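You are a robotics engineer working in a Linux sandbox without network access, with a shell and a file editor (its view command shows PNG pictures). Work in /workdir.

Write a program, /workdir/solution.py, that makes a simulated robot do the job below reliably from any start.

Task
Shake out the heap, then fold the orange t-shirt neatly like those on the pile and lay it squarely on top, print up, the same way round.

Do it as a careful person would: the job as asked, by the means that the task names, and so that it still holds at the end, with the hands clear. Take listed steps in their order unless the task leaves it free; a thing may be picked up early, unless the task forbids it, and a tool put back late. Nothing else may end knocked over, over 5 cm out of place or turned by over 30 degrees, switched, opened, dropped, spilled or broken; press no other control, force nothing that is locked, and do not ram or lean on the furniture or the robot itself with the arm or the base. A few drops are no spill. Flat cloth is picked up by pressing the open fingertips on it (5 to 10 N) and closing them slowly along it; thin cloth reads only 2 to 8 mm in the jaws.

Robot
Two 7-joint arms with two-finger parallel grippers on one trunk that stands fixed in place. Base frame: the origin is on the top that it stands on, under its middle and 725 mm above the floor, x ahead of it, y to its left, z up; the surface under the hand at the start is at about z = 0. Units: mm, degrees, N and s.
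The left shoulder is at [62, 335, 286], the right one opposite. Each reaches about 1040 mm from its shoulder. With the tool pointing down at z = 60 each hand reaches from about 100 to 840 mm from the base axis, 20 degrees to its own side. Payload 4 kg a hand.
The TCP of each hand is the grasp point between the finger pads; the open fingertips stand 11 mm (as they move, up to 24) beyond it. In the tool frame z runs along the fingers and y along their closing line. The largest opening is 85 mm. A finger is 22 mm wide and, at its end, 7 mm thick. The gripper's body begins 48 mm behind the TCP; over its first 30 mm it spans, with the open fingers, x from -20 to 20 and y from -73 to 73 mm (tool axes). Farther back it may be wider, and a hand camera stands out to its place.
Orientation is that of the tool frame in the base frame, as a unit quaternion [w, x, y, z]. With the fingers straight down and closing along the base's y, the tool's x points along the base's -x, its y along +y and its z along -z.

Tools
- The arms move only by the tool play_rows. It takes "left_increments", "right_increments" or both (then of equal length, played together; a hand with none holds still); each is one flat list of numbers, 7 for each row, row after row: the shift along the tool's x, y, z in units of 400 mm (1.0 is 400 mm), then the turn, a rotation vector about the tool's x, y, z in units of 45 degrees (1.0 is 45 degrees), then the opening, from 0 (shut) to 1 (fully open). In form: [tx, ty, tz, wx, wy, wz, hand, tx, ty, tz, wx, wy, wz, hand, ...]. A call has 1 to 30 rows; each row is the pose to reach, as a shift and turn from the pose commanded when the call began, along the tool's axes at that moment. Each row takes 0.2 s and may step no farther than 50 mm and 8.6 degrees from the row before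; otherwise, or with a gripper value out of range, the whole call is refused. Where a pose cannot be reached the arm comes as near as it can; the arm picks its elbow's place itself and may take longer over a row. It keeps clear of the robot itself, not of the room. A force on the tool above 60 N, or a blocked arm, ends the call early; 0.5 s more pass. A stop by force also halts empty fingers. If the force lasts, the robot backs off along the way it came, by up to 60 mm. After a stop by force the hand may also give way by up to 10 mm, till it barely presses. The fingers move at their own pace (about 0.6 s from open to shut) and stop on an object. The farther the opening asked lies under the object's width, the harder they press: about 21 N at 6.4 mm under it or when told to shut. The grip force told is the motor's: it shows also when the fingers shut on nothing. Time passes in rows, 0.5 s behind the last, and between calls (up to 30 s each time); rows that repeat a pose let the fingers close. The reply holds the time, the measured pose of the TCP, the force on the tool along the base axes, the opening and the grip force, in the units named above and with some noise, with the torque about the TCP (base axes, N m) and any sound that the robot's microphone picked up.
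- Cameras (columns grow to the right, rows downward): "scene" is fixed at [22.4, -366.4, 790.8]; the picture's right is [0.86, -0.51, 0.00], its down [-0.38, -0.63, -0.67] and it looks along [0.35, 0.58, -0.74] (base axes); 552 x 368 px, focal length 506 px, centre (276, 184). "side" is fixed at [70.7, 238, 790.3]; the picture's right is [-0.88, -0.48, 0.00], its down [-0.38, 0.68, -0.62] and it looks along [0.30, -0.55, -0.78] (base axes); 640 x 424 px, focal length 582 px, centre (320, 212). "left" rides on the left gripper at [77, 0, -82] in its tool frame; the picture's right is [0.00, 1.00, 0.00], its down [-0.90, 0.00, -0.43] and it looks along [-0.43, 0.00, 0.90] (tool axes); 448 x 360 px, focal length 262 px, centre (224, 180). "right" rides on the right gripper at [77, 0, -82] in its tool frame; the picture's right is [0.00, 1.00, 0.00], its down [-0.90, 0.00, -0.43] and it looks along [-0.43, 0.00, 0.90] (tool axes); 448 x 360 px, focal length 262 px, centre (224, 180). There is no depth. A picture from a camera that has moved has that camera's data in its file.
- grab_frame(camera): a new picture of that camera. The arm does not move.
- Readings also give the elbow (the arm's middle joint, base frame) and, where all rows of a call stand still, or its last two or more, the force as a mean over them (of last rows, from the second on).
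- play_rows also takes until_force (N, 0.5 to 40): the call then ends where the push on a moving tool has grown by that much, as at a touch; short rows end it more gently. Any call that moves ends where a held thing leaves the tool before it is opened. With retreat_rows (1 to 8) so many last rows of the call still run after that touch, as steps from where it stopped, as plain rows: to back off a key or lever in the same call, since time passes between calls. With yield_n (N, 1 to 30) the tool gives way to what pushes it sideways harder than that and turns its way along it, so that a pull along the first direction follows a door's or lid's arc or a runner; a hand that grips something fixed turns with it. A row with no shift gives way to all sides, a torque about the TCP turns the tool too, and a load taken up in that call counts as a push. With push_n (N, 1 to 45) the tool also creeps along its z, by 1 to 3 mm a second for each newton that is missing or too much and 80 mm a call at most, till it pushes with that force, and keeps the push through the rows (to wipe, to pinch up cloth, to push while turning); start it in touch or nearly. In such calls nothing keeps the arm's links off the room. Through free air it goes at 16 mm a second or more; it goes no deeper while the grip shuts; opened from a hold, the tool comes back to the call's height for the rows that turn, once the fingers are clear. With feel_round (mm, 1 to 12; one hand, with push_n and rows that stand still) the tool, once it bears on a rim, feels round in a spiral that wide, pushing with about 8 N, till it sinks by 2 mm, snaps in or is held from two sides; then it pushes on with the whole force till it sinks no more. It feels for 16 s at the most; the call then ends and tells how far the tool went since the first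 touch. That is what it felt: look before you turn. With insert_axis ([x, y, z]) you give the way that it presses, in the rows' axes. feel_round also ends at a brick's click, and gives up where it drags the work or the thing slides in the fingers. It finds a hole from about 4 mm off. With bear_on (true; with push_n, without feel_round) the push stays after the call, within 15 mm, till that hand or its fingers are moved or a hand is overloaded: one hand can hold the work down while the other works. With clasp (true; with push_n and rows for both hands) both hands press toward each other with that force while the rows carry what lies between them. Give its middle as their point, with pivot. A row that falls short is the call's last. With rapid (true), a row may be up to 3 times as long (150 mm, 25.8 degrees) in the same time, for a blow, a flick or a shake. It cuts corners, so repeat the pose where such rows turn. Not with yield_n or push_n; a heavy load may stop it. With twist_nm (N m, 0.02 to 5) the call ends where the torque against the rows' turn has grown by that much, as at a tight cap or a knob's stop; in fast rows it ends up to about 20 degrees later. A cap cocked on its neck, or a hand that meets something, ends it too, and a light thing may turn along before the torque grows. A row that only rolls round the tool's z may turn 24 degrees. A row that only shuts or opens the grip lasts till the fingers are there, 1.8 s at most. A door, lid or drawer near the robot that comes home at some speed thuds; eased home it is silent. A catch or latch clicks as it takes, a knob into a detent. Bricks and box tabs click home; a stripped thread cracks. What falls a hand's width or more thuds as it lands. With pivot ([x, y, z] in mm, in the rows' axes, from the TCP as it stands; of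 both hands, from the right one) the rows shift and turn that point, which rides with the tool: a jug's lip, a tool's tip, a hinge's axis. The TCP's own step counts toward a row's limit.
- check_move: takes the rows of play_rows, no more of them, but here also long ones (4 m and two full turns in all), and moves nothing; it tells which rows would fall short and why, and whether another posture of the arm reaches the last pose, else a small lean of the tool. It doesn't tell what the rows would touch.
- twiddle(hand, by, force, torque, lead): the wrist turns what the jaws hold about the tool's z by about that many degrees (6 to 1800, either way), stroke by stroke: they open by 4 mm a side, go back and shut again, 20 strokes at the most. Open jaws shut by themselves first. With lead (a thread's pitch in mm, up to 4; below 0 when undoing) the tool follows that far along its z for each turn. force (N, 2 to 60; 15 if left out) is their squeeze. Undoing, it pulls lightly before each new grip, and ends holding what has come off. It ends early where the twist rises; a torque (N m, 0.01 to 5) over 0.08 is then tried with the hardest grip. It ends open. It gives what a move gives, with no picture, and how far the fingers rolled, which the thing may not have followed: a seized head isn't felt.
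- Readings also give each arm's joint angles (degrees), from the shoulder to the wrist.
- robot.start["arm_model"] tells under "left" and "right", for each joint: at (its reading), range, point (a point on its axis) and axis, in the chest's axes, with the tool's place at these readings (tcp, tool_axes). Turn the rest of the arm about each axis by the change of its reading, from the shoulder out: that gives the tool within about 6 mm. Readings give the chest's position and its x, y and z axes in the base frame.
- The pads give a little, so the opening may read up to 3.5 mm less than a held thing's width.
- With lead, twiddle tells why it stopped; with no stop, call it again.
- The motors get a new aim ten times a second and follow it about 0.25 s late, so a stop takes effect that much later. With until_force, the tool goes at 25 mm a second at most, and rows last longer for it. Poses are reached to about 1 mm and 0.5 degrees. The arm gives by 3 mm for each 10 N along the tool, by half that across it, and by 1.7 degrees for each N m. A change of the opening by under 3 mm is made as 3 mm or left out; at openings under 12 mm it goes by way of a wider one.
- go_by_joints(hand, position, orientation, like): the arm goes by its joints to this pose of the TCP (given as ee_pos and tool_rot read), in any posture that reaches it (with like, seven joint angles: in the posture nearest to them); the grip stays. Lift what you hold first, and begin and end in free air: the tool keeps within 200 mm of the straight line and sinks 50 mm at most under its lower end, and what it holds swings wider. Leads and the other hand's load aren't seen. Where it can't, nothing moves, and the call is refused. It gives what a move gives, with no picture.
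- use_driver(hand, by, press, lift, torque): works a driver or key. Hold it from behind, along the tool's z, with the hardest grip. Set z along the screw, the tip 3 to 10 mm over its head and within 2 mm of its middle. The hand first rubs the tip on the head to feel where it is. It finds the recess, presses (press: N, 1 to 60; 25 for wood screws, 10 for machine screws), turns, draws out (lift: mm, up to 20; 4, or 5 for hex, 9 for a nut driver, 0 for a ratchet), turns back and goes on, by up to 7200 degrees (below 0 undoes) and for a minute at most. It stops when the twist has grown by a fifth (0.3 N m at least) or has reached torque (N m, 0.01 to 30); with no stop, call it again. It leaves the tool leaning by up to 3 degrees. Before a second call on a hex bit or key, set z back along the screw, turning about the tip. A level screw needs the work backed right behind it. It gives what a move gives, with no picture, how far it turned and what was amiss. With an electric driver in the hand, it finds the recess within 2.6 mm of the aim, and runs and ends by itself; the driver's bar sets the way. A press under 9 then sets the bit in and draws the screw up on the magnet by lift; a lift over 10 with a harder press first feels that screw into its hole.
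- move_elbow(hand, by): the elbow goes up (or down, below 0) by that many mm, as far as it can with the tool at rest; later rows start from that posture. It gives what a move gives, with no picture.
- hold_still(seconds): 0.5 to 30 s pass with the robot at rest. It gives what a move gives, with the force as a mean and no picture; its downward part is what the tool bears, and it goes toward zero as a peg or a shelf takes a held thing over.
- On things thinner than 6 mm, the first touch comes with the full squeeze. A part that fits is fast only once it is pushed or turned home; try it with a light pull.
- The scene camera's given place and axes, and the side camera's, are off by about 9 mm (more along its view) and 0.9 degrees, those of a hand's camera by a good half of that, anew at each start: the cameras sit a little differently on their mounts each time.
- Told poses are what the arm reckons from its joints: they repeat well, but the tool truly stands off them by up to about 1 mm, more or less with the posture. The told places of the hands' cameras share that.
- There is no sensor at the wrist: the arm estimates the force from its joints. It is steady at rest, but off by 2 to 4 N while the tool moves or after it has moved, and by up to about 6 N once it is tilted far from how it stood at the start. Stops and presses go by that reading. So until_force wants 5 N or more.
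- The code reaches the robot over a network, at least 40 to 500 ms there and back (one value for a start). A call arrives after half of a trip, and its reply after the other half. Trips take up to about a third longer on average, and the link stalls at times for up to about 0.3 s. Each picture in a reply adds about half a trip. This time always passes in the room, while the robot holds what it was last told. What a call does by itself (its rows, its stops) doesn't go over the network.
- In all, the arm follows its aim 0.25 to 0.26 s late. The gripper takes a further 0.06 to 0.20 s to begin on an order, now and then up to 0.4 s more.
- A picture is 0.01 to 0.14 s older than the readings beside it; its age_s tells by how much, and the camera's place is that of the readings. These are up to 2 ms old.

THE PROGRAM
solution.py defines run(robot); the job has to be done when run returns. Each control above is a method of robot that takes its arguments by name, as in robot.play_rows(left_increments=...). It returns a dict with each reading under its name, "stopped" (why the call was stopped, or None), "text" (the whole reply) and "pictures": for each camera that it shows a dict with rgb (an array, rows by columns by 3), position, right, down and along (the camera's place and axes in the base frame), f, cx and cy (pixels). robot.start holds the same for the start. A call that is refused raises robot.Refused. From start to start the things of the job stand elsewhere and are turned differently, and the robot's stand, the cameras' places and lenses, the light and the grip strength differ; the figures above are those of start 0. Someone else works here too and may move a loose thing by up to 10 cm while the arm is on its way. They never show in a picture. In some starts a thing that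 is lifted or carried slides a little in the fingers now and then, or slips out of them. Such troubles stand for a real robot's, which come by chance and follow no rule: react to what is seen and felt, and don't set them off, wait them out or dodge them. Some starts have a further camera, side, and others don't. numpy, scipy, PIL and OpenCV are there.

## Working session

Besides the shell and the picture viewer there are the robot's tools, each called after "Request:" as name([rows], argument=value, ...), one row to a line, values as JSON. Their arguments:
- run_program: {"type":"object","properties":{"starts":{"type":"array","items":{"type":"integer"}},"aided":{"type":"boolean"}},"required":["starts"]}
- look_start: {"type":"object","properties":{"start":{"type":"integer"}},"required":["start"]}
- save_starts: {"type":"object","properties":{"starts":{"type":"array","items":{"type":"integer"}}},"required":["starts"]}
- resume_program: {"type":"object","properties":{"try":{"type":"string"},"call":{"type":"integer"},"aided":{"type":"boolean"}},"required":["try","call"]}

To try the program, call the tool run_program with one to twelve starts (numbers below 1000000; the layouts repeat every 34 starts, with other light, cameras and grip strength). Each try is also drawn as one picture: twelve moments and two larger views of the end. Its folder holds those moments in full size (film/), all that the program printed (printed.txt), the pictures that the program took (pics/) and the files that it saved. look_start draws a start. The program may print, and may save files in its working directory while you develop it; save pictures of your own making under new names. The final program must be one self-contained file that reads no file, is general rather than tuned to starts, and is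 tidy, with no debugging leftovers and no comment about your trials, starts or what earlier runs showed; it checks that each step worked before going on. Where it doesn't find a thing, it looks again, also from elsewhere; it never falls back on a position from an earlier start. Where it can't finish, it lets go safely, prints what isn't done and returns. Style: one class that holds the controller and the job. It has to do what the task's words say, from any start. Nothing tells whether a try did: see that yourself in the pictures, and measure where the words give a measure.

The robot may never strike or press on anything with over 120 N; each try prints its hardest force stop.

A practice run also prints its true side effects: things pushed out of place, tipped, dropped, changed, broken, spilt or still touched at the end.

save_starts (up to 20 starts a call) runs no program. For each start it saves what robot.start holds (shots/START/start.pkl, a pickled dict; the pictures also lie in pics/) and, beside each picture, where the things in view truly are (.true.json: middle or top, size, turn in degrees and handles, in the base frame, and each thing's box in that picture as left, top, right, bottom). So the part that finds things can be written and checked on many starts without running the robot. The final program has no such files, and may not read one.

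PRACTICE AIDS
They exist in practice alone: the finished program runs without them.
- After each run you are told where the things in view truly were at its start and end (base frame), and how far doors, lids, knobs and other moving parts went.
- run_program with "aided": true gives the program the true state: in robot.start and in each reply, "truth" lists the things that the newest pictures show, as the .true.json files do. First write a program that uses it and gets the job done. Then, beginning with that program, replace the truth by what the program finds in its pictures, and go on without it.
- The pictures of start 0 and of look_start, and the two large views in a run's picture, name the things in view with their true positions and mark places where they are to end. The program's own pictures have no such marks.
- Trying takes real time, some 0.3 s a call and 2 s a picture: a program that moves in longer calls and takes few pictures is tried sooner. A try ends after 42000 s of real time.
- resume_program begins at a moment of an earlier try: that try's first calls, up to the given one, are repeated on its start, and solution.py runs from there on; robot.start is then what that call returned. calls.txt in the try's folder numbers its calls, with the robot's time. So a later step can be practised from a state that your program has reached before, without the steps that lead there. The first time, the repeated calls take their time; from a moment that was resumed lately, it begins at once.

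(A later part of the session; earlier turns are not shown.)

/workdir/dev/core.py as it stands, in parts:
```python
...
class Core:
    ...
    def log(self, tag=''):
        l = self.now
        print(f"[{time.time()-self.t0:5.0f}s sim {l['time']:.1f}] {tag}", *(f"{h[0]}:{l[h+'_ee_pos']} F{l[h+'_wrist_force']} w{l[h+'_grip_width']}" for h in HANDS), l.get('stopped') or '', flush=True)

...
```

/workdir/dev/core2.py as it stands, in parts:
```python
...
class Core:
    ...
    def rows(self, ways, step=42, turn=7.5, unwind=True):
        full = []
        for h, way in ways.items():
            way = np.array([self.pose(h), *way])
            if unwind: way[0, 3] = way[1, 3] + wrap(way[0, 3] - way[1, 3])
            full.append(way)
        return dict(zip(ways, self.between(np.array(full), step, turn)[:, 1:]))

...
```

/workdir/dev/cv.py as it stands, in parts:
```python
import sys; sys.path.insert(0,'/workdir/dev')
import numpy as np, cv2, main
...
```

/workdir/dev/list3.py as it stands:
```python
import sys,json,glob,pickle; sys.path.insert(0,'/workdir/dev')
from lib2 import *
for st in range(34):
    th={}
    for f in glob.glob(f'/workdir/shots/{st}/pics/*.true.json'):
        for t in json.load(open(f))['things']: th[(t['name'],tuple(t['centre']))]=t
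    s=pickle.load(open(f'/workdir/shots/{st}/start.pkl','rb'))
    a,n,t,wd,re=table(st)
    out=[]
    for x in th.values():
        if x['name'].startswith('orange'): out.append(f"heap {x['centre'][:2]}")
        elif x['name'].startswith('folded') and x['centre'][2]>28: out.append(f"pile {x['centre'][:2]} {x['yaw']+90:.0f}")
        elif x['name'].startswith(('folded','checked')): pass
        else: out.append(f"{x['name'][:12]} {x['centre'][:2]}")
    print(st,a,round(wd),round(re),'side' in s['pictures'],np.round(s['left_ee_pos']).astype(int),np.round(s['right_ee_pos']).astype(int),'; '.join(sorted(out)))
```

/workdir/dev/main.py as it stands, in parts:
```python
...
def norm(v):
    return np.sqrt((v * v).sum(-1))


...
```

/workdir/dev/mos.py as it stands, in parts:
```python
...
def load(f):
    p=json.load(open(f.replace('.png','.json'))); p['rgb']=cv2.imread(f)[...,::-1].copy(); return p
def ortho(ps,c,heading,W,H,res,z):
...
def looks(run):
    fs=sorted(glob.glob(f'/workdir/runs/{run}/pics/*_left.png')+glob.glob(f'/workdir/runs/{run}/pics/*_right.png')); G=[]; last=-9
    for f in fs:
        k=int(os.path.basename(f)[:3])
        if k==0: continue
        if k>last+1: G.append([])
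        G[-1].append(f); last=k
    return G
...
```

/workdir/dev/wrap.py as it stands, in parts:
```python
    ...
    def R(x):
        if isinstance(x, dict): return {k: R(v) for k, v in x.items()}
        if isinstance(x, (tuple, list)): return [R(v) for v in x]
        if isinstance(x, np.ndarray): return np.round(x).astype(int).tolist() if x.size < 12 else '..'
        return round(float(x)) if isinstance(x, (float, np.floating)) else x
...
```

Request:
run_program(starts=[0,4,6,8,9,10,14,19,3,5,21,32], aided=true)

```text
start 0: the program ran to its end; ended at 282 s after 128 calls; force stops 3, the hardest at 81 N; side effects: none; picture: runs/009_start0/film.png
truly, at the start (base frame, mm): orange t-shirt middle [312.0, 15.0, 32.0], its own corners (two of the hem, then the upper outer ends) [[269.0, -52.0, 1.0], [306.0, 12.0, 1.0], [421.0, -4.0, 1.0], [218.0, 16.0, 1.0]], the middle of its top edge [380.0, 69.0, 5.0], 21% lying open; folded orange t-shirt middle [345.0, -415.0, 37.0], turned -29.0 degrees; checked duster middle [525.0, -221.0, 21.0], its own corners [[520.0, -249.0, 1.0], [482.0, -140.0, 1.0], [514.0, -173.0, 44.0], [542.0, -359.0, 1.0]], 21% lying open; folded orange t-shirt middle [342.0, -407.0, 16.0], turned -31.0 degrees; shirt board middle [344.0, -408.0, 3.0], turned -30.0 degrees
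truly, at the end (base frame, mm): orange t-shirt middle [349.0, -382.0, 62.0], its own corners (two of the hem, then the upper outer ends) [[362.0, -317.0, 49.0], [384.0, -369.0, 49.0], [364.0, -345.0, 65.0], [326.0, -265.0, 7.0]], the middle of its top edge [378.0, -307.0, 48.0], 28% lying open; folded orange t-shirt middle [345.0, -415.0, 37.0], turned -29.0 degrees; folded orange t-shirt middle [342.0, -407.0, 16.0], turned -31.0 degrees; shirt board middle [344.0, -408.0, 3.0], turned -30.0 degrees; checked duster middle [525.0, -221.0, 21.0], its own corners [[520.0, -249.0, 1.0], [483.0, -148.0, 1.0], [515.0, -174.0, 45.0], [542.0, -359.0, 1.0]], 22% lying open
Not done: the shirt isn't neatly on the pile, because the shirt doesn't lie squarely on the pile

start 4: the program ran to its end; ended at 324 s after 156 calls; force stops 0; side effects: none; picture: runs/009_start4/film.png
truly, at the start (base frame, mm): orange t-shirt middle [469.0, -149.0, 32.0], its own corners (two of the hem, then the upper outer ends) [[414.0, -206.0, 1.0], [461.0, -151.0, 1.0], [572.0, -188.0, 1.0], [376.0, -130.0, 1.0]], the middle of its top edge [546.0, -108.0, 5.0], 20% lying open; folded orange t-shirt middle [458.0, -536.0, 37.0], turned -75.0 degrees; folded orange t-shirt middle [462.0, -528.0, 16.0], turned -78.0 degrees; shirt board middle [462.0, -530.0, 3.0], turned -76.0 degrees
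truly, at the end (base frame, mm): orange t-shirt middle [486.0, -522.0, 65.0], its own corners (two of the hem, then the upper outer ends) [[534.0, -484.0, 63.0], [570.0, -600.0, 43.0], [594.0, -586.0, 14.0], [515.0, -443.0, 61.0]], the middle of its top edge [553.0, -498.0, 54.0], 30% lying open; folded orange t-shirt middle [458.0, -536.0, 37.0], turned -75.0 degrees; folded orange t-shirt middle [462.0, -529.0, 16.0], turned -78.0 degrees; shirt board middle [462.0, -530.0, 3.0], turned -76.0 degrees
Not done: the shirt isn't neatly on the pile, because the shirt doesn't lie squarely on the pile

start 6: the program ran to its end; ended at 258 s after 118 calls; force stops 1, the hardest at 64 N; side effects: none; picture: runs/009_start6/film.png
truly, at the start (base frame, mm): orange t-shirt middle [468.0, -173.0, 32.0], its own corners (two of the hem, then the upper outer ends) [[396.0, -207.0, 1.0], [461.0, -172.0, 1.0], [550.0, -247.0, 1.0], [389.0, -122.0, 1.0]], the middle of its top edge [554.0, -164.0, 5.0], 21% lying open; folded orange t-shirt middle [550.0, -541.0, 37.0], turned -46.0 degrees
truly, at the end (base frame, mm): orange t-shirt middle [577.0, -509.0, 69.0], its own corners (two of the hem, then the upper outer ends) [[566.0, -463.0, 49.0], [586.0, -503.0, 49.0], [630.0, -526.0, 48.0], [586.0, -411.0, 25.0]], the middle of its top edge [617.0, -472.0, 49.0], 25% lying open; folded orange t-shirt middle [550.0, -541.0, 37.0], turned -46.0 degrees; folded orange t-shirt middle [550.0, -532.0, 16.0], turned -49.0 degrees; shirt board middle [551.0, -534.0, 3.0], turned -47.0 degrees; checked duster middle [701.0, -329.0, 21.0], its own corners [[696.0, -355.0, 1.0], [659.0, -246.0, 1.0], [695.0, -290.0, 44.0], [718.0, -465.0, 1.0]],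 21% lying open
Not done: the shirt isn't neatly on the pile, because the shirt doesn't lie squarely on the pile

start 8: the program ran to its end; ended at 267 s after 120 calls; force stops 0; side effects: none; picture: runs/009_start8/film.png
truly, at the start (base frame, mm): orange t-shirt middle [366.0, -97.0, 32.0], its own corners (two of the hem, then the upper outer ends) [[304.0, -145.0, 1.0], [359.0, -98.0, 1.0], [463.0, -150.0, 1.0], [277.0, -65.0, 1.0]], the middle of its top edge [448.0, -68.0, 5.0], 21% lying open; folded orange t-shirt middle [381.0, -508.0, 37.0], turned -33.0 degrees; folded orange t-shirt middle [379.0, -500.0, 16.0], turned -36.0 degrees; shirt board middle [380.0, -501.0, 3.0], turned -34.0 degrees; checked duster middle [560.0, -327.0, 21.0], its own corners [[555.0, -355.0, 1.0], [518.0, -246.0, 1.0], [550.0, -279.0, 44.0], [577.0, -465.0, 1.0]], 21% lying open
truly, at the end (base frame, mm): orange t-shirt middle [387.0, -488.0, 67.0], its own corners (two of the hem, then the upper outer ends) [[415.0, -454.0, 49.0], [465.0, -460.0, 53.0], [406.0, -467.0, 59.0], [372.0, -384.0, 46.0]], the middle of its top edge [411.0, -409.0, 49.0], 26% lying open; folded orange t-shirt middle [381.0, -508.0, 37.0], turned -33.0 degrees; folded orange t-shirt middle [379.0, -500.0, 16.0], turned -36.0 degrees; shirt board middle [380.0, -501.0, 3.0], turned -34.0 degrees; checked duster middle [560.0, -327.0, 21.0], its own corners [[555.0, -355.0, 1.0], [518.0, -246.0, 1.0], [550.0, -279.0, 44.0], [577.0, -465.0, 1.0]], 21% lying open
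Not done: the shirt isn't neatly on the pile, because the shirt doesn't lie squarely on the pile

start 9: the program ran to its end; ended at 333 s after 139 calls; force stops 1, the hardest at 71 N; side effects: none; picture: runs/009_start9/film.png
truly, at the start (base frame, mm): orange t-shirt middle [382.0, -112.0, 32.0], its own corners (two of the hem, then the upper outer ends) [[355.0, -186.0, 1.0], [376.0, -116.0, 1.0], [492.0, -105.0, 1.0], [290.0, -132.0, 1.0]], the middle of its top edge [436.0, -44.0, 5.0], 20% lying open; checked duster middle [560.0, -327.0, 21.0], its own corners [[555.0, -355.0, 1.0], [518.0, -246.0, 1.0], [550.0, -279.0, 44.0], [577.0, -465.0, 1.0]], 21% lying open; folded orange t-shirt middle [325.0, -566.0, 37.0], turned -66.0 degrees; folded orange t-shirt middle [328.0, -558.0, 16.0], turned -69.0 degrees; shirt board middle [328.0, -560.0, 3.0], turned -68.0 degrees
truly, at the end (base frame, mm): orange t-shirt middle [368.0, -559.0, 65.0], its own corners (two of the hem, then the upper outer ends) [[385.0, -450.0, 63.0], [406.0, -544.0, 49.0], [453.0, -570.0, 22.0], [468.0, -519.0, 32.0]], the middle of its top edge [403.0, -522.0, 54.0], 27% lying open; folded orange t-shirt middle [325.0, -566.0, 37.0], turned -66.0 degrees; folded orange t-shirt middle [328.0, -558.0, 16.0], turned -69.0 degrees; shirt board middle [328.0, -560.0, 3.0], turned -68.0 degrees
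Not done: the shirt isn't neatly on the pile, because the shirt doesn't lie squarely on the pile

start 10: the program ran to its end; ended at 385 s after 153 calls; force stops 0; side effects: none; picture: runs/009_start10/film.png
truly, at the start (base frame, mm): orange t-shirt middle [396.0, 70.0, 32.0], its own corners (two of the hem, then the upper outer ends) [[351.0, 5.0, 1.0], [389.0, 67.0, 1.0], [504.0, 49.0, 1.0], [302.0, 74.0, 1.0]], the middle of its top edge [466.0, 122.0, 5.0], 20% lying open; checked duster middle [560.0, -186.0, 21.0], its own corners [[555.0, -213.0, 1.0], [518.0, -105.0, 1.0], [550.0, -138.0, 44.0], [577.0, -323.0, 1.0]], 21% lying open; folded orange t-shirt middle [397.0, -362.0, 37.0], turned -42.0 degrees; folded orange t-shirt middle [396.0, -354.0, 16.0], turned -44.0 degrees; shirt board middle [397.0, -355.0, 3.0], turned -43.0 degrees
truly, at the end (base frame, mm): orange t-shirt middle [408.0, -342.0, 62.0], its own corners (two of the hem, then the upper outer ends) [[344.0, -319.0, 49.0], [453.0, -345.0, 54.0], [527.0, -276.0, 17.0], [389.0, -314.0, 56.0]], the middle of its top edge [451.0, -226.0, 49.0], 28% lying open; folded orange t-shirt middle [397.0, -362.0, 37.0], turned -42.0 degrees; folded orange t-shirt middle [396.0, -354.0, 16.0], turned -44.0 degrees; shirt board middle [397.0, -355.0, 3.0], turned -43.0 degrees; checked duster middle [560.0, -191.0, 19.0], its own corners [[540.0, -216.0, 1.0], [505.0, -74.0, 1.0], [537.0, -158.0, 36.0], [585.0, -328.0, 1.0]], 22% lying open
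Not done: the shirt isn't neatly on the pile, because the shirt doesn't lie squarely on the pile

start 14: the program ran to its end; ended at 306 s after 128 calls; force stops 0; side effects: none; picture: runs/009_start14/film.png
truly, at the start (base frame, mm): orange t-shirt middle [380.0, -4.0, 32.0], its own corners (two of the hem, then the upper outer ends) [[329.0, -65.0, 1.0], [373.0, -7.0, 1.0], [486.0, -36.0, 1.0], [286.0, 8.0, 1.0]], the middle of its top edge [454.0, 41.0, 5.0], 21% lying open; folded orange t-shirt middle [312.0, -442.0, 37.0], turned -37.0 degrees; folded orange t-shirt middle [311.0, -434.0, 16.0], turned -39.0 degrees; shirt board middle [312.0, -435.0, 3.0], turned -38.0 degrees; checked duster middle [560.0, -256.0, 21.0], its own corners [[555.0, -284.0, 1.0], [518.0, -175.0, 1.0], [550.0, -208.0, 44.0], [577.0, -394.0, 1.0]], 21% lying open
truly, at the end (base frame, mm): orange t-shirt middle [321.0, -415.0, 67.0], its own corners (two of the hem, then the upper outer ends) [[304.0, -353.0, 49.0], [369.0, -382.0, 70.0], [427.0, -362.0, 17.0], [287.0, -338.0, 49.0]], the middle of its top edge [363.0, -359.0, 49.0], 27% lying open; folded orange t-shirt middle [312.0, -442.0, 37.0], turned -37.0 degrees; folded orange t-shirt middle [311.0, -434.0, 16.0], turned -39.0 degrees; shirt board middle [312.0, -435.0, 3.0], turned -38.0 degrees
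Not done: the shirt isn't neatly on the pile, because the shirt doesn't lie squarely on the pile

start 19: the program ran to its end; ended at 386 s after 119 calls; force stops 0; side effects: none; picture: runs/009_start19/film.png
truly, at the start (base frame, mm): orange t-shirt middle [340.0, -31.0, 32.0], its own corners (two of the hem, then the upper outer ends) [[297.0, -97.0, 1.0], [333.0, -34.0, 1.0], [449.0, -50.0, 1.0], [246.0, -29.0, 1.0]], the middle of its top edge [408.0, 23.0, 5.0], 21% lying open; folded orange t-shirt middle [301.0, -414.0, 37.0], turned -50.0 degrees; checked duster middle [560.0, -256.0, 21.0], its own corners [[555.0, -284.0, 1.0], [518.0, -175.0, 1.0], [550.0, -208.0, 44.0], [577.0, -394.0, 1.0]], 21% lying open; folded orange t-shirt middle [301.0, -405.0, 16.0], turned -53.0 degrees; shirt board middle [302.0, -407.0, 3.0], turned -51.0 degrees
truly, at the end (base frame, mm): orange t-shirt middle [261.0, -4.0, 7.0], its own corners (two of the hem, then the upper outer ends) [[63.0, 151.0, 14.0], [341.0, 223.0, 5.0], [485.0, -85.0, 9.0], [137.0, -154.0, 28.0]], the middle of its top edge [310.0, -153.0, 2.0], 86% lying open; folded orange t-shirt middle [301.0, -414.0, 37.0], turned -50.0 degrees
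Not done: the shirt isn't neatly on the pile, because the shirt doesn't come to lie flat

start 3: the program ran to its end; ended at 303 s after 120 calls; force stops 0; side effects: none; picture: runs/009_start3/film.png
truly, at the start (base frame, mm): orange t-shirt middle [412.0, -300.0, 32.0], its own corners (two of the hem, then the upper outer ends) [[333.0, -293.0, 1.0], [406.0, -296.0, 1.0], [447.0, -405.0, 1.0], [369.0, -216.0, 1.0]], the middle of its top edge [492.0, -335.0, 5.0], 20% lying open; checked duster middle [415.0, -577.0, 21.0], its own corners [[391.0, -593.0, 1.0], [442.0, -490.0, 1.0], [441.0, -536.0, 44.0], [329.0, -687.0, 1.0]], 21% lying open; folded orange t-shirt middle [109.0, -512.0, 37.0], turned -92.0 degrees; folded orange t-shirt middle [115.0, -506.0, 16.0], turned -95.0 degrees
truly, at the end (base frame, mm): orange t-shirt middle [158.0, -512.0, 63.0], its own corners (two of the hem, then the upper outer ends) [[149.0, -517.0, 49.0], [181.0, -532.0, 49.0], [235.0, -580.0, 16.0], [246.0, -442.0, 14.0]], the middle of its top edge [205.0, -490.0, 55.0], 27% lying open; folded orange t-shirt middle [108.0, -513.0, 37.0], turned -93.0 degrees; folded orange t-shirt middle [115.0, -507.0, 16.0], turned -95.0 degrees; shirt board middle [115.0, -508.0, 3.0], turned -94.0 degrees
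Not done: the shirt isn't neatly on the pile, because the shirt doesn't lie squarely on the pile

start 5: the program ran to its end; ended at 314 s after 146 calls; force stops 0; side effects: none; picture: runs/009_start5/film.png
truly, at the start (base frame, mm): orange t-shirt middle [463.0, 46.0, 32.0], its own corners (two of the hem, then the upper outer ends) [[388.0, 71.0, 1.0], [458.0, 52.0, 1.0], [472.0, -64.0, 1.0], [441.0, 138.0, 1.0]], the middle of its top edge [533.0, -6.0, 5.0], 20% lying open; checked duster middle [465.0, -227.0, 21.0], its own corners [[442.0, -243.0, 1.0], [492.0, -140.0, 1.0], [491.0, -186.0, 44.0], [379.0, -337.0, 1.0]], 21% lying open; folded orange t-shirt middle [222.0, -163.0, 37.0], turned -92.0 degrees; folded orange t-shirt middle [228.0, -157.0, 16.0], turned -95.0 degrees; shirt board middle [227.0, -159.0, 3.0], turned -93.0 degrees
truly, at the end (base frame, mm): orange t-shirt middle [263.0, -163.0, 63.0], its own corners (two of the hem, then the upper outer ends) [[260.0, -154.0, 49.0], [289.0, -232.0, 52.0], [381.0, -228.0, 27.0], [363.0, -71.0, 7.0]], the middle of its top edge [322.0, -169.0, 55.0], 30% lying open; folded orange t-shirt middle [222.0, -163.0, 37.0], turned -92.0 degrees; folded orange t-shirt middle [227.0, -157.0, 16.0], turned -95.0 degrees; shirt board middle [227.0, -159.0, 3.0], turned -93.0 degrees; checked duster middle [465.0, -227.0, 21.0], its own corners [[442.0, -243.0, 1.0], [492.0, -140.0, 1.0], [491.0, -186.0, 44.0], [379.0, -337.0, 1.0]], 21% lying open
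Not done: the shirt isn't neatly on the pile, because the shirt doesn't lie squarely on the pile

start 21: the program ran to its end; ended at 254 s after 98 calls; force stops 0; side effects: none; picture: runs/009_start21/film.png
truly, at the start (base frame, mm): orange t-shirt middle [281.0, -370.0, 32.0], its own corners (two of the hem, then the upper outer ends) [[205.0, -392.0, 1.0], [274.0, -368.0, 1.0], [351.0, -456.0, 1.0], [211.0, -307.0, 1.0]], the middle of its top edge [368.0, -374.0, 5.0], 21% lying open; checked duster middle [215.0, -627.0, 21.0], its own corners [[192.0, -643.0, 1.0], [242.0, -540.0, 1.0], [242.0, -586.0, 44.0], [130.0, -737.0, 1.0]], 21% lying open
truly, at the end (base frame, mm): orange t-shirt middle [241.0, -106.0, 8.0], its own corners (two of the hem, then the upper outer ends) [[467.0, -244.0, 3.0], [173.0, -369.0, 4.0], [59.0, -117.0, 1.0], [357.0, 42.0, 10.0]], the middle of its top edge [174.0, 21.0, 2.0], 84% lying open
Not done: the shirt isn't neatly on the pile, because a fold doesn't stay

start 32: the program ran to its end; ended at 395 s after 148 calls; force stops 0; side effects: none; picture: runs/009_start32/film.png
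truly, at the start (base frame, mm): orange t-shirt middle [263.0, 31.0, 32.0], its own corners (two of the hem, then the upper outer ends) [[229.0, -40.0, 1.0], [257.0, 27.0, 1.0], [374.0, 27.0, 1.0], [170.0, 20.0, 1.0]], the middle of its top edge [324.0, 94.0, 5.0], 21% lying open; checked duster middle [489.0, -186.0, 21.0], its own corners [[484.0, -213.0, 1.0], [447.0, -105.0, 1.0], [479.0, -138.0, 44.0], [506.0, -323.0, 1.0]], 21% lying open; folded orange t-shirt middle [349.0, -381.0, 37.0], turned -41.0 degrees; folded orange t-shirt middle [348.0, -373.0, 16.0], turned -43.0 degrees; shirt board middle [349.0, -374.0, 3.0], turned -42.0 degrees
truly, at the end (base frame, mm): orange t-shirt middle [377.0, -368.0, 63.0], its own corners (two of the hem, then the upper outer ends) [[385.0, -301.0, 49.0], [446.0, -352.0, 56.0], [498.0, -367.0, 18.0], [400.0, -245.0, 18.0]], the middle of its top edge [401.0, -325.0, 49.0], 27% lying open; folded orange t-shirt middle [348.0, -381.0, 37.0], turned -41.0 degrees; folded orange t-shirt middle [347.0, -373.0, 16.0], turned -43.0 degrees; shirt board middle [349.0, -374.0, 3.0], turned -42.0 degrees; checked duster middle [486.0, -185.0, 19.0], its own corners [[484.0, -213.0, 1.0], [447.0, -110.0, 1.0], [404.0, -134.0, 33.0], [507.0, -324.0, 1.0]], 23% lying open
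Not done: the shirt isn't neatly on the pile, because the shirt doesn't lie squarely on the pile
```

```bash
cd /workdir; cat > dev/stages.py <<'EOF'
# stages.py out batch starts... : one row per start, a tile for every look at the shirt (turned to the shirt's frame where known)
import sys,re,glob,os,json,cv2,numpy as np
sys.path.insert(0,'/workdir/dev')
from mos import load,ortho
out,batch=sys.argv[1:3]; rows=[]; RES=float(os.environ.get('RES',2.6)); SKIP=int(os.environ.get('SKIP',1))
for st in sys.argv[3:]:
    d=f'/workdir/runs/{batch}_start{st}'; log=open(d+'/log.txt').read().split('\n')
    fs=[f for f in sorted(glob.glob(d+'/pics/*_left.png')+glob.glob(d+'/pics/*_right.png')) if not os.path.basename(f).startswith('000')]
    ims=[]
    for l in log:
        m=re.search(r'see_shirt #(\d+).*own(\[\[.*?\]\]) neck(\[.*?\])',l)
        if m:
            k=int(m[1]); c=np.load(f'{d}/cloth{k}.npy'); own=np.array(json.loads(m[2])); neck=np.array(json.loads(m[3]))[:2]
            v=own[1]-own[0]; hd=np.degrees(np.arctan2(v[1],v[0]))
            u=neck-own[:2].mean(0)
            if np.linalg.norm(u)>200: hd=last=np.degrees(np.arctan2(u[1],u[0]))
            elif ims and 'last' in dir(): hd=last
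            else: hd=last=0
            im=ortho([load(f) for f in fs[k-2:k]],(c.min(0)+c.max(0))/2,hd,520,520,RES,8); cv2.putText(im,f'{st}#{k}',(3,14),0,.45,(0,255,255),1); ims.append(im)
    ims=ims[SKIP:]
    m=[re.search(r"study_pile \(\[\[(.*?), (.*?)\], (.*?)\]",l) for l in log]; m=[x for x in m if x]
    if len(m)>1:
        im=ortho([load(fs[-1])],(float(m[-1][1]),float(m[-1][2])),float(m[-1][3]),520,520,RES,65); ims.append(im)
    rows.append(ims)
n=min(max(map(len,rows)),int(os.environ.get('N',9))); z=np.zeros_like(rows[0][0]); R=[]
for r in rows:
    for i in range(0,len(r),n): R.append(np.hstack((r[i:i+n]+[z]*n)[:n]))
cv2.imwrite(out,np.vstack(R),[cv2.IMWRITE_JPEG_QUALITY,90])
EOF
python3 dev/stages.py /tmp/t.jpg 009 0 4 6 8 9 10;  python3 dev/stages.py /tmp/s.jpg 009 14 19 3 5 21 32; for s in 0 6; do grep -v swing runs/009_start$s/log.txt | sed 's/ T own.*open/ open/' | cut -c1-230; done
```

```text
[   0   0.0] 0 None
[  41  12.3] study_pile ([[343, -412], 62], [190, 227], 40, 'T', ([345.0, -415.0, 37.0], 61.0))
[  41  12.3] survey ('wall', 495, 46)
[  60  17.8] see_shirt #6 area 29 print False open0.21 top111.0
[  60  17.8] choose_place ([325, 30], 225, 'room', 48, [2, 0], 'n', 0)
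[1097  38.4] pinch (True, 'want', 0, [7.6, 8.0], {'l': ([187, 10], 2, 5), 'r': ([434, 11], 1, 4)})
[1630  51.5] shake ([3.2, 4.4], 'span', 421)
[1876  64.4] see_shirt #12 area 93 print False open0.64 top34.0
[1876  64.4] find_hem [[[460, 116], 218], 156]
[1876  64.4] align [[[459, 114], 218], 303]
[1894  64.4] choose_place ([285, -66], 290, 'room', 23, [1, 0, 0, 0, 0], 'n', 0)
[2036  95.9] pinch (True, 'want', 0, [2.9, 2.9], {'r': ([547, 14], 1, 17), 'l': ([377, 221], 12, 10)})
[2336 114.6] see_shirt #16 area 136 print False open0.9 top27.0
[2336 114.6] find_hem [[[191, 191], 290], 157]
[2336 114.6] align [[[186, 189], 292], 418]
[2336 114.6] lies_flat True
[2336 114.6] overhang {0: [-26, -65], 1: [-332, -127]}
[2467 132.1] pinch (True, 'want', 0, [2.5, 2.9], {'l': ([344, 225], 6, 33), 'r': ([517, -35], 1, 8)})
[2623 144.3] see_shirt #20 area 107 print False open0.71 top30.0
[2623 144.3] overhang {0: [25, -53], 1: [331, -97]}
[2731 155.2] pinch (True, 'want', 0, [2.9, 2.1], {'l': ([59, 109], 8, 30), 'r': ([134, -190], 21, 32)})
[2910 165.5] see_shirt #24 area 85 print False open0.56 top38.0
[2910 165.5] align [[[171, 197], 295], 439]
[2910 165.5] overhang {0: [-62, -198], 1: [62, -211]}
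[2912 165.5] route (['l', 'r', 'l'], 22)
[2995 192.6] edge_is_there left NO
[3001 194.4] pinch (False, 'want', 0, [35.5, 35.5], {'l': ([229, 219], 10, 20), 'r': ([111, 179], 2, 4)})
[3001 194.4] route (['l', 'r', 'l'], 21)
[3009 196.4] play ['the left forearm leant on something, up to 45 N', 'stopped in row 7 (left hand): the force on the tool passed its limit at 63 N (the readings are from after the stop); the commanded pose is now the mea']
[3009 196.4] route (['r', 'r', 'l'], 22)
[3044 205.5] see_shirt #27 area 81 print False open0.56 top38.0
[3044 205.5] overhang {0: [-61, -191], 1: [62, -205]}
[3190 220.9] pinch (True, 'want', 0, [5.1, 3.2], {'l': ([232, 212], 8, 25), 'r': ([114, 173], 7, 12)})
[3412 227.9] route (['l', 'l', 'r'], 24)
[3447 238.0] see_shirt #31 area 45 print False open0.3 top45.0
[3475 246.9] study_pile ([[339, -413], 62], [189, 224], 42, 'T', ([345.0, -415.0, 37.0], 61.0))
[3487 250.6] play ['stopped in row 7 (left hand): the force on the tool passed its limit at 81 N (the readings are from after the stop); the commanded pose is now the mea']
[3487 250.6] route (['r', 'l', 'l'], 19)
[3507 256.1] play ['stopped in row 4 (left hand): the force on the tool passed its limit at 76 N (the readings are from after the stop); the commanded pose is now the mea']
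[3641 267.8] pinch (True, 'want', 0, [83.6, 4.0], {'r': ([248, 18], 0, 49)})
[3992 281.8] end open0.28 top99.0 [[260.0, -461.0, 65.0], [393.0, -495.0, 60.0], [451.0, -300.0, 53.0], [320.0, -246.0, 27.0]]
[   0   0.0] 6 {'HEM_DRAG': 120}
[ 106  32.6] study_pile ([[552, -541], 45], [185, 225], 41, 'T', ([550.0, -541.0, 37.0], 44.0))
[ 106  32.6] survey ('wall', 547, 45)
[ 122  37.3] see_shirt #10 area 30 print False open0.21 top111.0
[ 123  37.3] choose_place ([400, -45], 135, 'room', 101, [0, 0], 'n', 0)
[1156  54.9] pinch (True, 'want', 0, [4.7, 6.2], {'l': ([359, -116], 1, 38), 'r': ([573, -246], 2, 21)})
[1776  68.2] shake ([4.3, 6.2], 'span', 427)
[2027  78.0] see_shirt #14 area 92 print False open0.64 top33.0
[2027  78.0] find_hem [[[513, -135], 136], 158]
[2027  78.0] align [[[547, -123], 154], 380]
[2029  78.0] choose_place ([400, -45], np.int64(46), 'room', 67, [1, 0, 0, 2, 0], 'n', 0)
[2148  94.6] pinch (True, 'want', 0, [2.3, 2.3], {'r': ([416, -229], 1, 15), 'l': ([606, -35], 2, 6)})
[2451 116.7] see_shirt #18 area 143 print False open0.93 top32.0
[2451 116.7] find_hem [[[194, -259], 46], 162]
[2451 116.7] align [[[194, -257], 46], 424]
[2451 116.7] lies_flat True
[2451 116.7] overhang {0: [-25, -67], 1: [-289, -123]}
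[2573 132.5] pinch (True, 'want', 0, [2.3, 3.1], {'l': ([97, -128], 4, 29), 'r': ([241, 101], 3, 30)})
[2684 137.2] route (['r', 'l', 'r'], 22)
[2712 146.6] see_shirt #22 area 112 print False open0.74 top32.0
[2712 146.6] overhang {0: [24, -73], 1: [287, -107]}
[2843 157.7] pinch (True, 'want', 0, [2.3, 1.6], {'r': ([330, -355], 8, 35), 'l': ([537, -190], 5, 36)})
[3186 167.3] route (['l', 'r', 'l'], 18)
[3192 169.8] play ['stopped in row 10 (left hand): the force on the tool passed its limit at 64 N (the readings are from after the stop); the commanded pose is now the me']
[3197 171.2] play ['stopped in row 4 (left hand): the arm was blocked (hand on something outside); the commanded pose is now the measured one']
[3225 180.8] see_shirt #26 area 82 print False open0.55 top36.0
[3225 180.8] align [[[189, -257], 45], 423]
[3225 180.8] overhang {0: [-63, -192], 1: [62, -187]}
[3365 195.2] pinch (True, 'want', 0, [5.1, 3.9], {'l': ([141, -216], 2, 26), 'r': ([233, -301], 29, 30)})
[3642 210.2] see_shirt #30 area 45 print False open0.31 top38.0
[3670 219.8] study_pile ([[553, -543], 45], [185, 224], 42, 'T', ([550.0, -541.0, 37.0], 44.0))
[3833 238.9] pinch (True, 'want', 0, [85.0, 6.2], {'r': ([315, -125], 0, 49)})
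[4184 257.4] end open0.25 top106.0 [[464.0, -515.0, 65.0], [554.0, -624.0, 54.0], [707.0, -481.0, 78.0], [588.0, -380.0, 50.0]]
```

View /tmp/t.jpg

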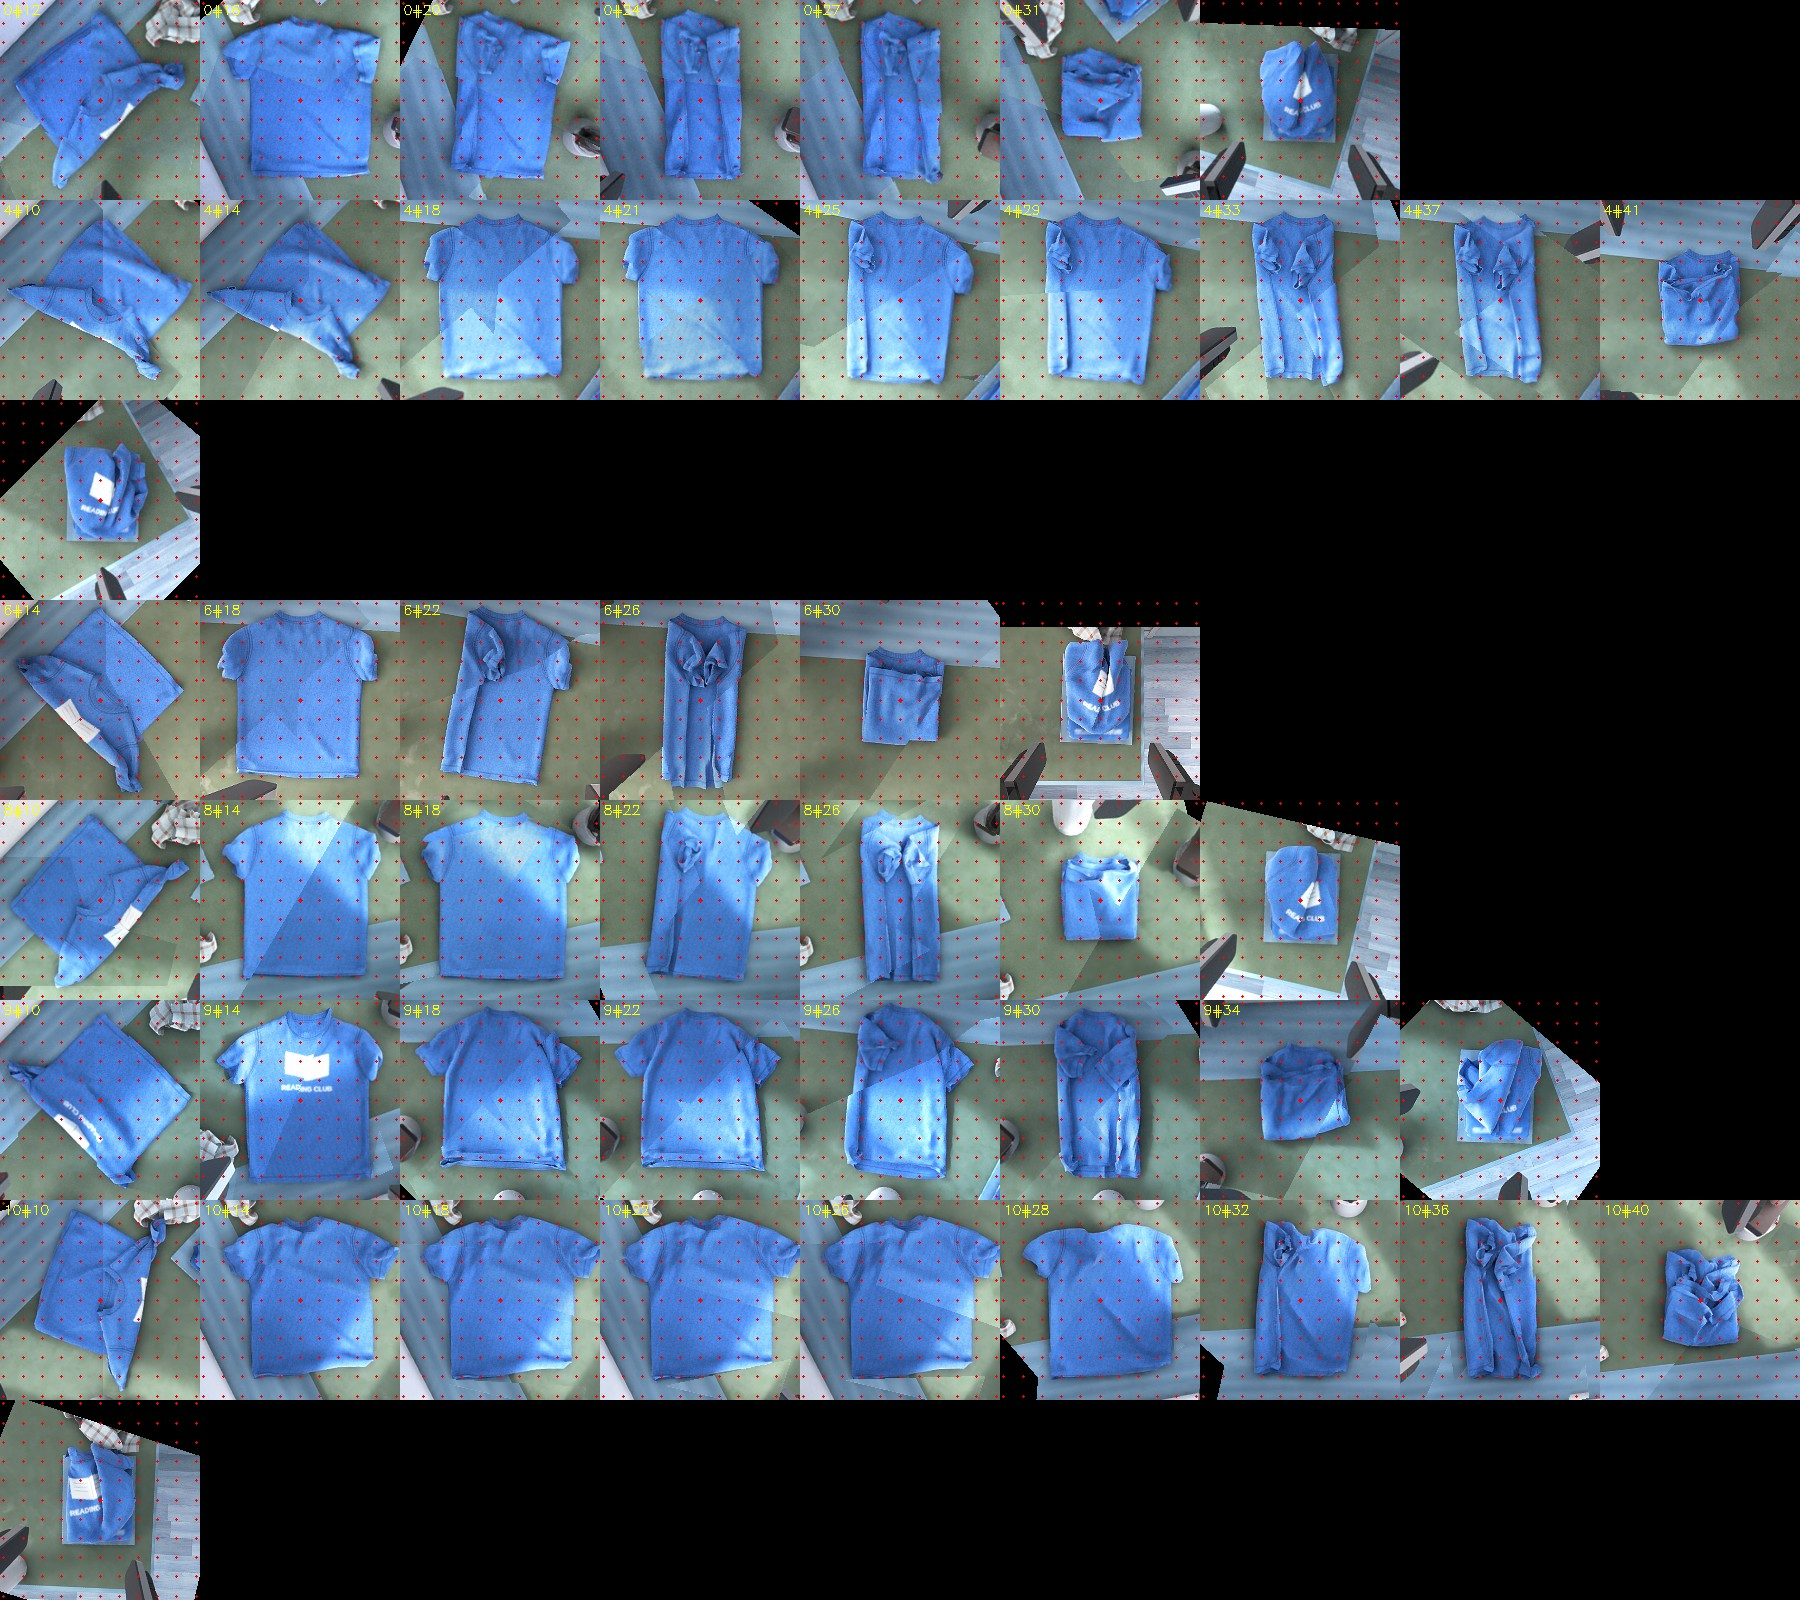

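View /tmp/s.jpg

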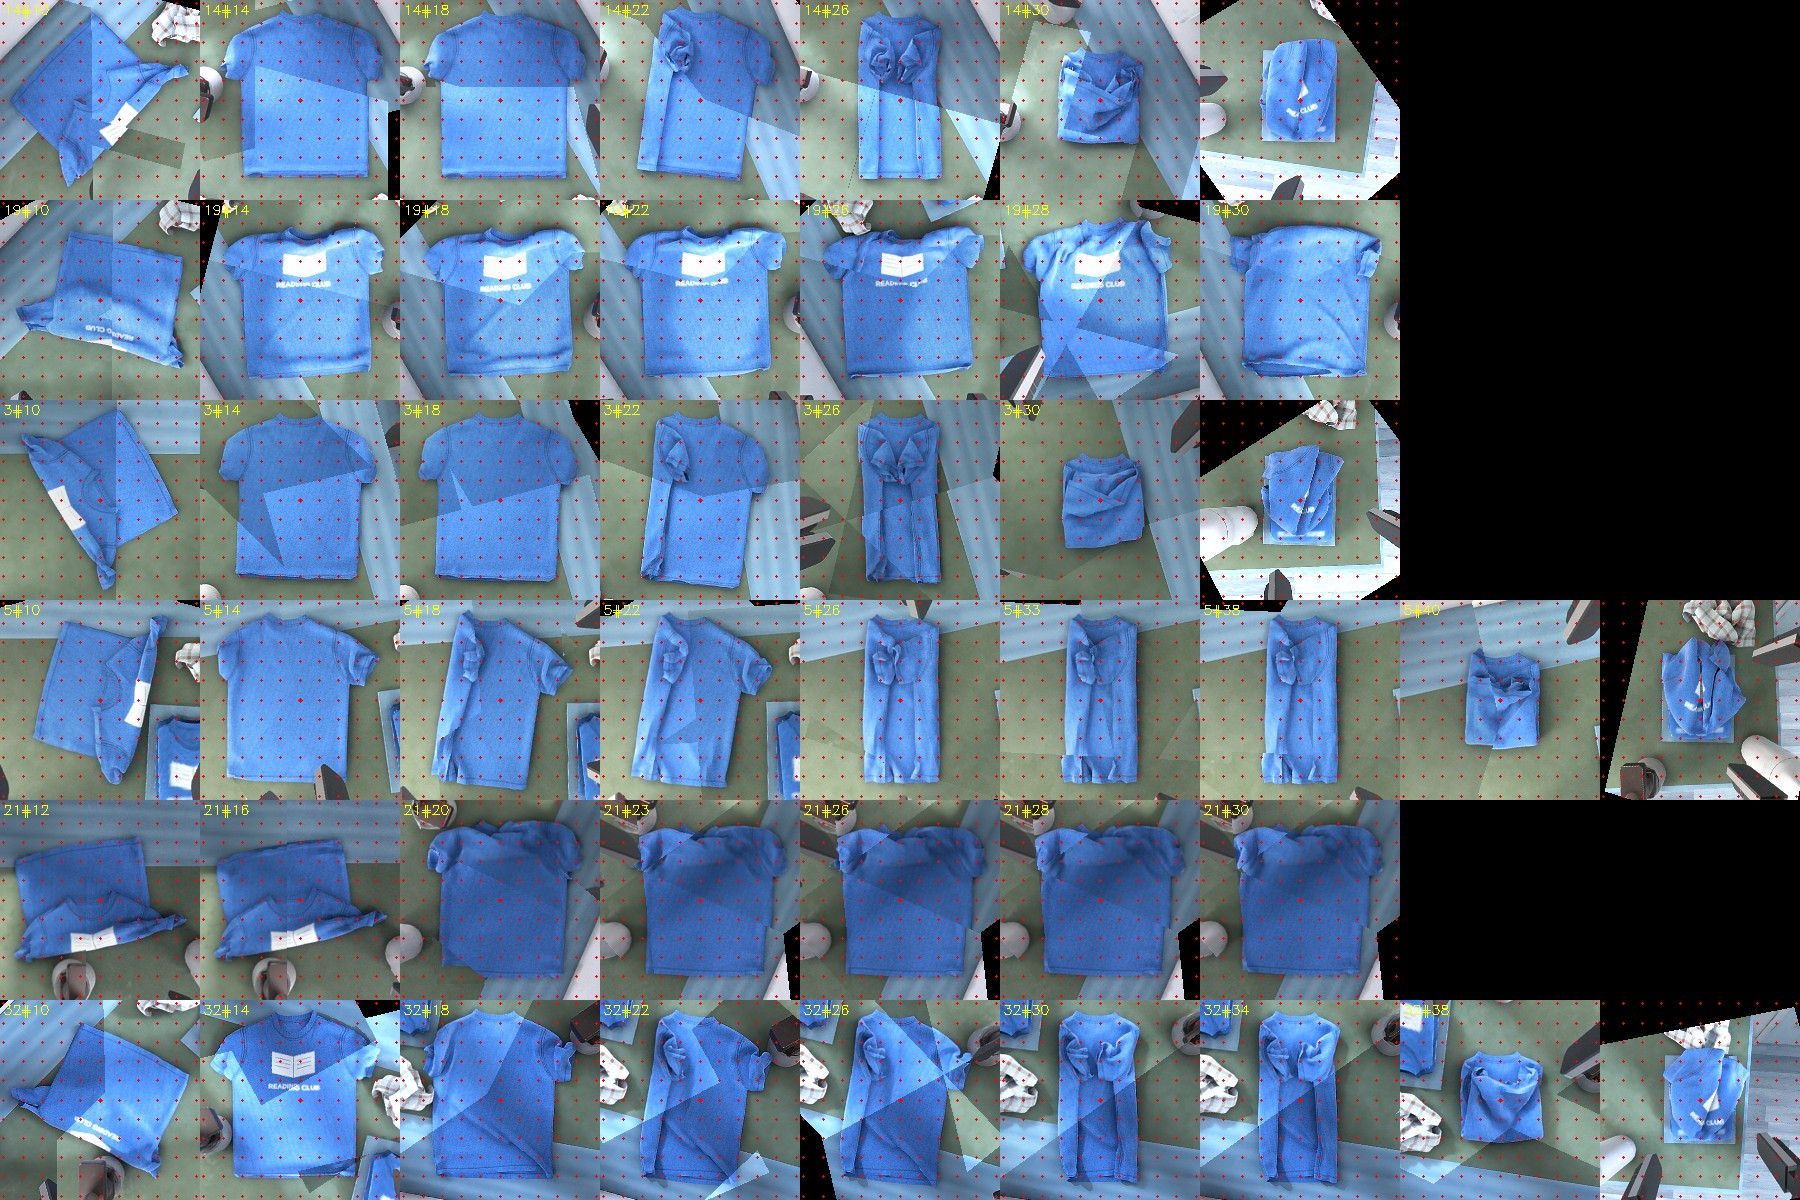

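```bash
cd /workdir; sed -i "s/cv2.imwrite(out,np.vstack(R),/cv2.imwrite(out,np.vstack(R)[...,::-1],/" dev/stages.py; for s in 0 4 6 8 9 10 14 3 5 32; do echo -n "$s: "; grep pinch runs/009_start$s/log.txt | tail -1 | cut -c1-13 | tr '\n' ' '; ls runs/009_start$s/film | tail -4 | tr '\n' ' '; echo; done; tail -12 runs/009_start6/calls.txt | cut -c1-200; python3 dev/list3.py | cut -c1-150 | head -40
```

```text
0: [3641 267.8]  08_184s.png 09_217s.png 10_245s.png 11_282s.png 
4: [4119 307.1]  08_199s.png 09_239s.png 10_283s.png 11_324s.png 
6: [3833 238.9]  08_161s.png 09_191s.png 10_214s.png 11_258s.png 
8: [4316 250.6]  08_177s.png 09_208s.png 10_231s.png 11_267s.png 
9: [4614 311.4]  08_209s.png 09_249s.png 10_282s.png 11_333s.png 
10: [4137 369.4]  08_245s.png 09_288s.png 10_341s.png 11_385s.png 
14: [3740 284.9]  08_210s.png 09_238s.png 10_281s.png 11_306s.png 
3: [4215 277.9]  08_200s.png 09_239s.png 10_270s.png 11_303s.png 
5: [3905 293.6]  08_190s.png 09_224s.png 10_269s.png 11_314s.png 
32: [5357 379.8]  08_253s.png 09_305s.png 10_344s.png 11_395s.png 
107 232.0 s go_by_joints
108 233.3 s play_rows
109 234.2 s play_rows
110 234.3 s grab_frame
111 236.3 s play_rows
112 238.9 s play_rows
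113 245.5 s play_rows
114 249.8 s play_rows
115 251.6 s play_rows
116 255.8 s play_rows
117 257.4 s go_by_joints
118 257.4 s grab_frame
0 45 500 -716 True [367  83 367] [ 448 -308  324] heap [312.0, 15.0]; pile [345.0, -415.0] 61; shirt board [344.0, -408.0]
1 0 700 -765 True [456 -60 372] [ 415 -628  267] heap [447.0, -297.0]; pile [151.0, -534.0] -4; shirt board [157.0, -530.0]
2 45 500 -716 True [430 162 345] [ 402 -223  360] heap [347.0, 11.0]; pile [342.0, -412.0] 48; shirt board [342.0, -405.0]
3 0 700 -765 True [460 -13 372] [ 377 -501  372] heap [412.0, -300.0]; pile [109.0, -512.0] -2
4 45 549 -915 True [537  84 316] [ 359 -287  346] heap [469.0, -149.0]; pile [458.0, -536.0] 15; shirt board [462.0, -530.0]
5 0 750 -415 True [416 195 300] [ 491 -234  295] heap [463.0, 46.0]; pile [222.0, -163.0] -2; shirt board [227.0, -159.0]
6 45 549 -915 True [458  49 373] [ 367 -277  351] heap [468.0, -173.0]; pile [550.0, -541.0] 44
7 0 750 -415 True [397 233 317] [ 440 -133  278] heap [490.0, 60.0]; pile [219.0, -165.0] 3; shirt board [224.0, -160.0]
8 45 450 -815 True [457  46 362] [ 452 -435  344] heap [366.0, -97.0]; pile [381.0, -508.0] 57; shirt board [380.0, -501.0]
9 45 450 -815 True [459 -29 372] [ 474 -437  348] heap [382.0, -112.0]; pile [325.0, -566.0] 24; shirt board [328.0, -560.0]
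10 45 549 -716 True [428 167 272] [ 489 -238  266] heap [396.0, 70.0]; pile [397.0, -362.0] 48; shirt board [397.0, -355.0]
11 45 549 -765 True [428 169 283] [ 406 -216  356] heap [432.0, 7.0]; pile [366.0, -450.0] 71; shirt board [364.0, -444.0]
12 45 550 -815 True [434 150 340] [ 500 -373  307] heap [460.0, -55.0]; pile [453.0, -484.0] 58; shirt board [451.0, -477.0]
13 0 750 -815 True [544  -5 293] [ 436 -450  361] heap [502.0, -340.0]; pile [204.0, -618.0] -1
14 45 500 -765 True [456  61 372] [ 361 -284  364] heap [380.0, -4.0]; pile [312.0, -442.0] 53; shirt board [312.0, -435.0]
15 0 750 -815 True [456 -55 372] [ 438 -594  332] heap [433.0, -343.0]; pile [164.0, -629.0] 19; shirt board [168.0, -622.0]
16 45 549 -716 True [423 180 271] [ 419 -188  344] heap [395.0, 53.0]; pile [382.0, -428.0] 51; shirt board [382.0, -421.0]
17 45 549 -915 True [537  83 324] [ 372 -270  324] heap [553.0, -94.0]; pile [451.0, -524.0] 68; shirt board [449.0, -518.0]
18 45 550 -815 True [449 102 293] [ 501 -290  281] heap [404.0, -52.0]; pile [372.0, -420.0] 36; shirt board [373.0, -413.0]
19 45 500 -765 True [442 126 315] [ 382 -254  364] heap [340.0, -31.0]; pile [301.0, -414.0] 40; shirt board [302.0, -407.0]
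20 45 549 -765 True [442 127 278] [ 470 -272  339] heap [430.0, 25.0]; pile [411.0, -425.0] 66; shirt board [409.0, -419.0]
21 0 500 -815 True [374 -43 242] [ 403 -523  338] heap [281.0, -370.0]
22 0 700 -765 True [459 -21 372] [ 408 -565  303] heap [375.0, -278.0]; pile [164.0, -572.0] -2; shirt board [169.0, -567.0]
23 0 450 -715 True [369 -73 372] [ 305 -344  325] heap [182.0, -216.0]
24 45 500 -765 True [362 102 343] [ 496 -301  274] heap [362.0, -20.0]; pile [309.0, -433.0] 48; shirt board [310.0, -426.0]
25 45 500 -765 True [441 130 345] [ 452 -303  322] heap [415.0, -12.0]; pile [316.0, -458.0] 67; shirt board [314.0, -451.0]
26 45 550 -815 True [450  96 314] [ 408 -210  343] heap [462.0, -28.0]; pile [359.0, -436.0] 58; shirt board [358.0, -429.0]
27 45 550 -815 True [442 127 327] [ 462 -286  349] heap [417.0, -73.0]; pile [381.0, -443.0] 69; shirt board [379.0, -436.0]
28 45 549 -765 True [450  94 304] [ 457 -294  291] heap [425.0, 36.0]; pile [342.0, -410.0] 55; shirt board [341.0, -403.0]
29 45 549 -716 True [438 141 283] [ 502 -207  278] heap [373.0, 57.0]; pile [373.0, -421.0] 47; shirt board [373.0, -414.0]
30 45 550 -815 True [442 129 288] [ 512 -389  333] heap [468.0, -51.0]; pile [434.0, -431.0] 64; shirt board [432.0, -424.0]
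31 45 550 -815 True [443 122 332] [ 476 -265  299] heap [388.0, -47.0]; pile [409.0, -448.0] 17; shirt board [412.0, -442.0]
32 45 499 -665 True [427 170 280] [ 416 -198  337] heap [263.0, 31.0]; pile [349.0, -381.0] 49; shirt board [349.0, -374.0]
33 45 550 -815 True [440 133 314] [ 394 -237  368] heap [489.0, -24.0]; pile [391.0, -408.0] 31; shirt board [393.0, -401.0]
```

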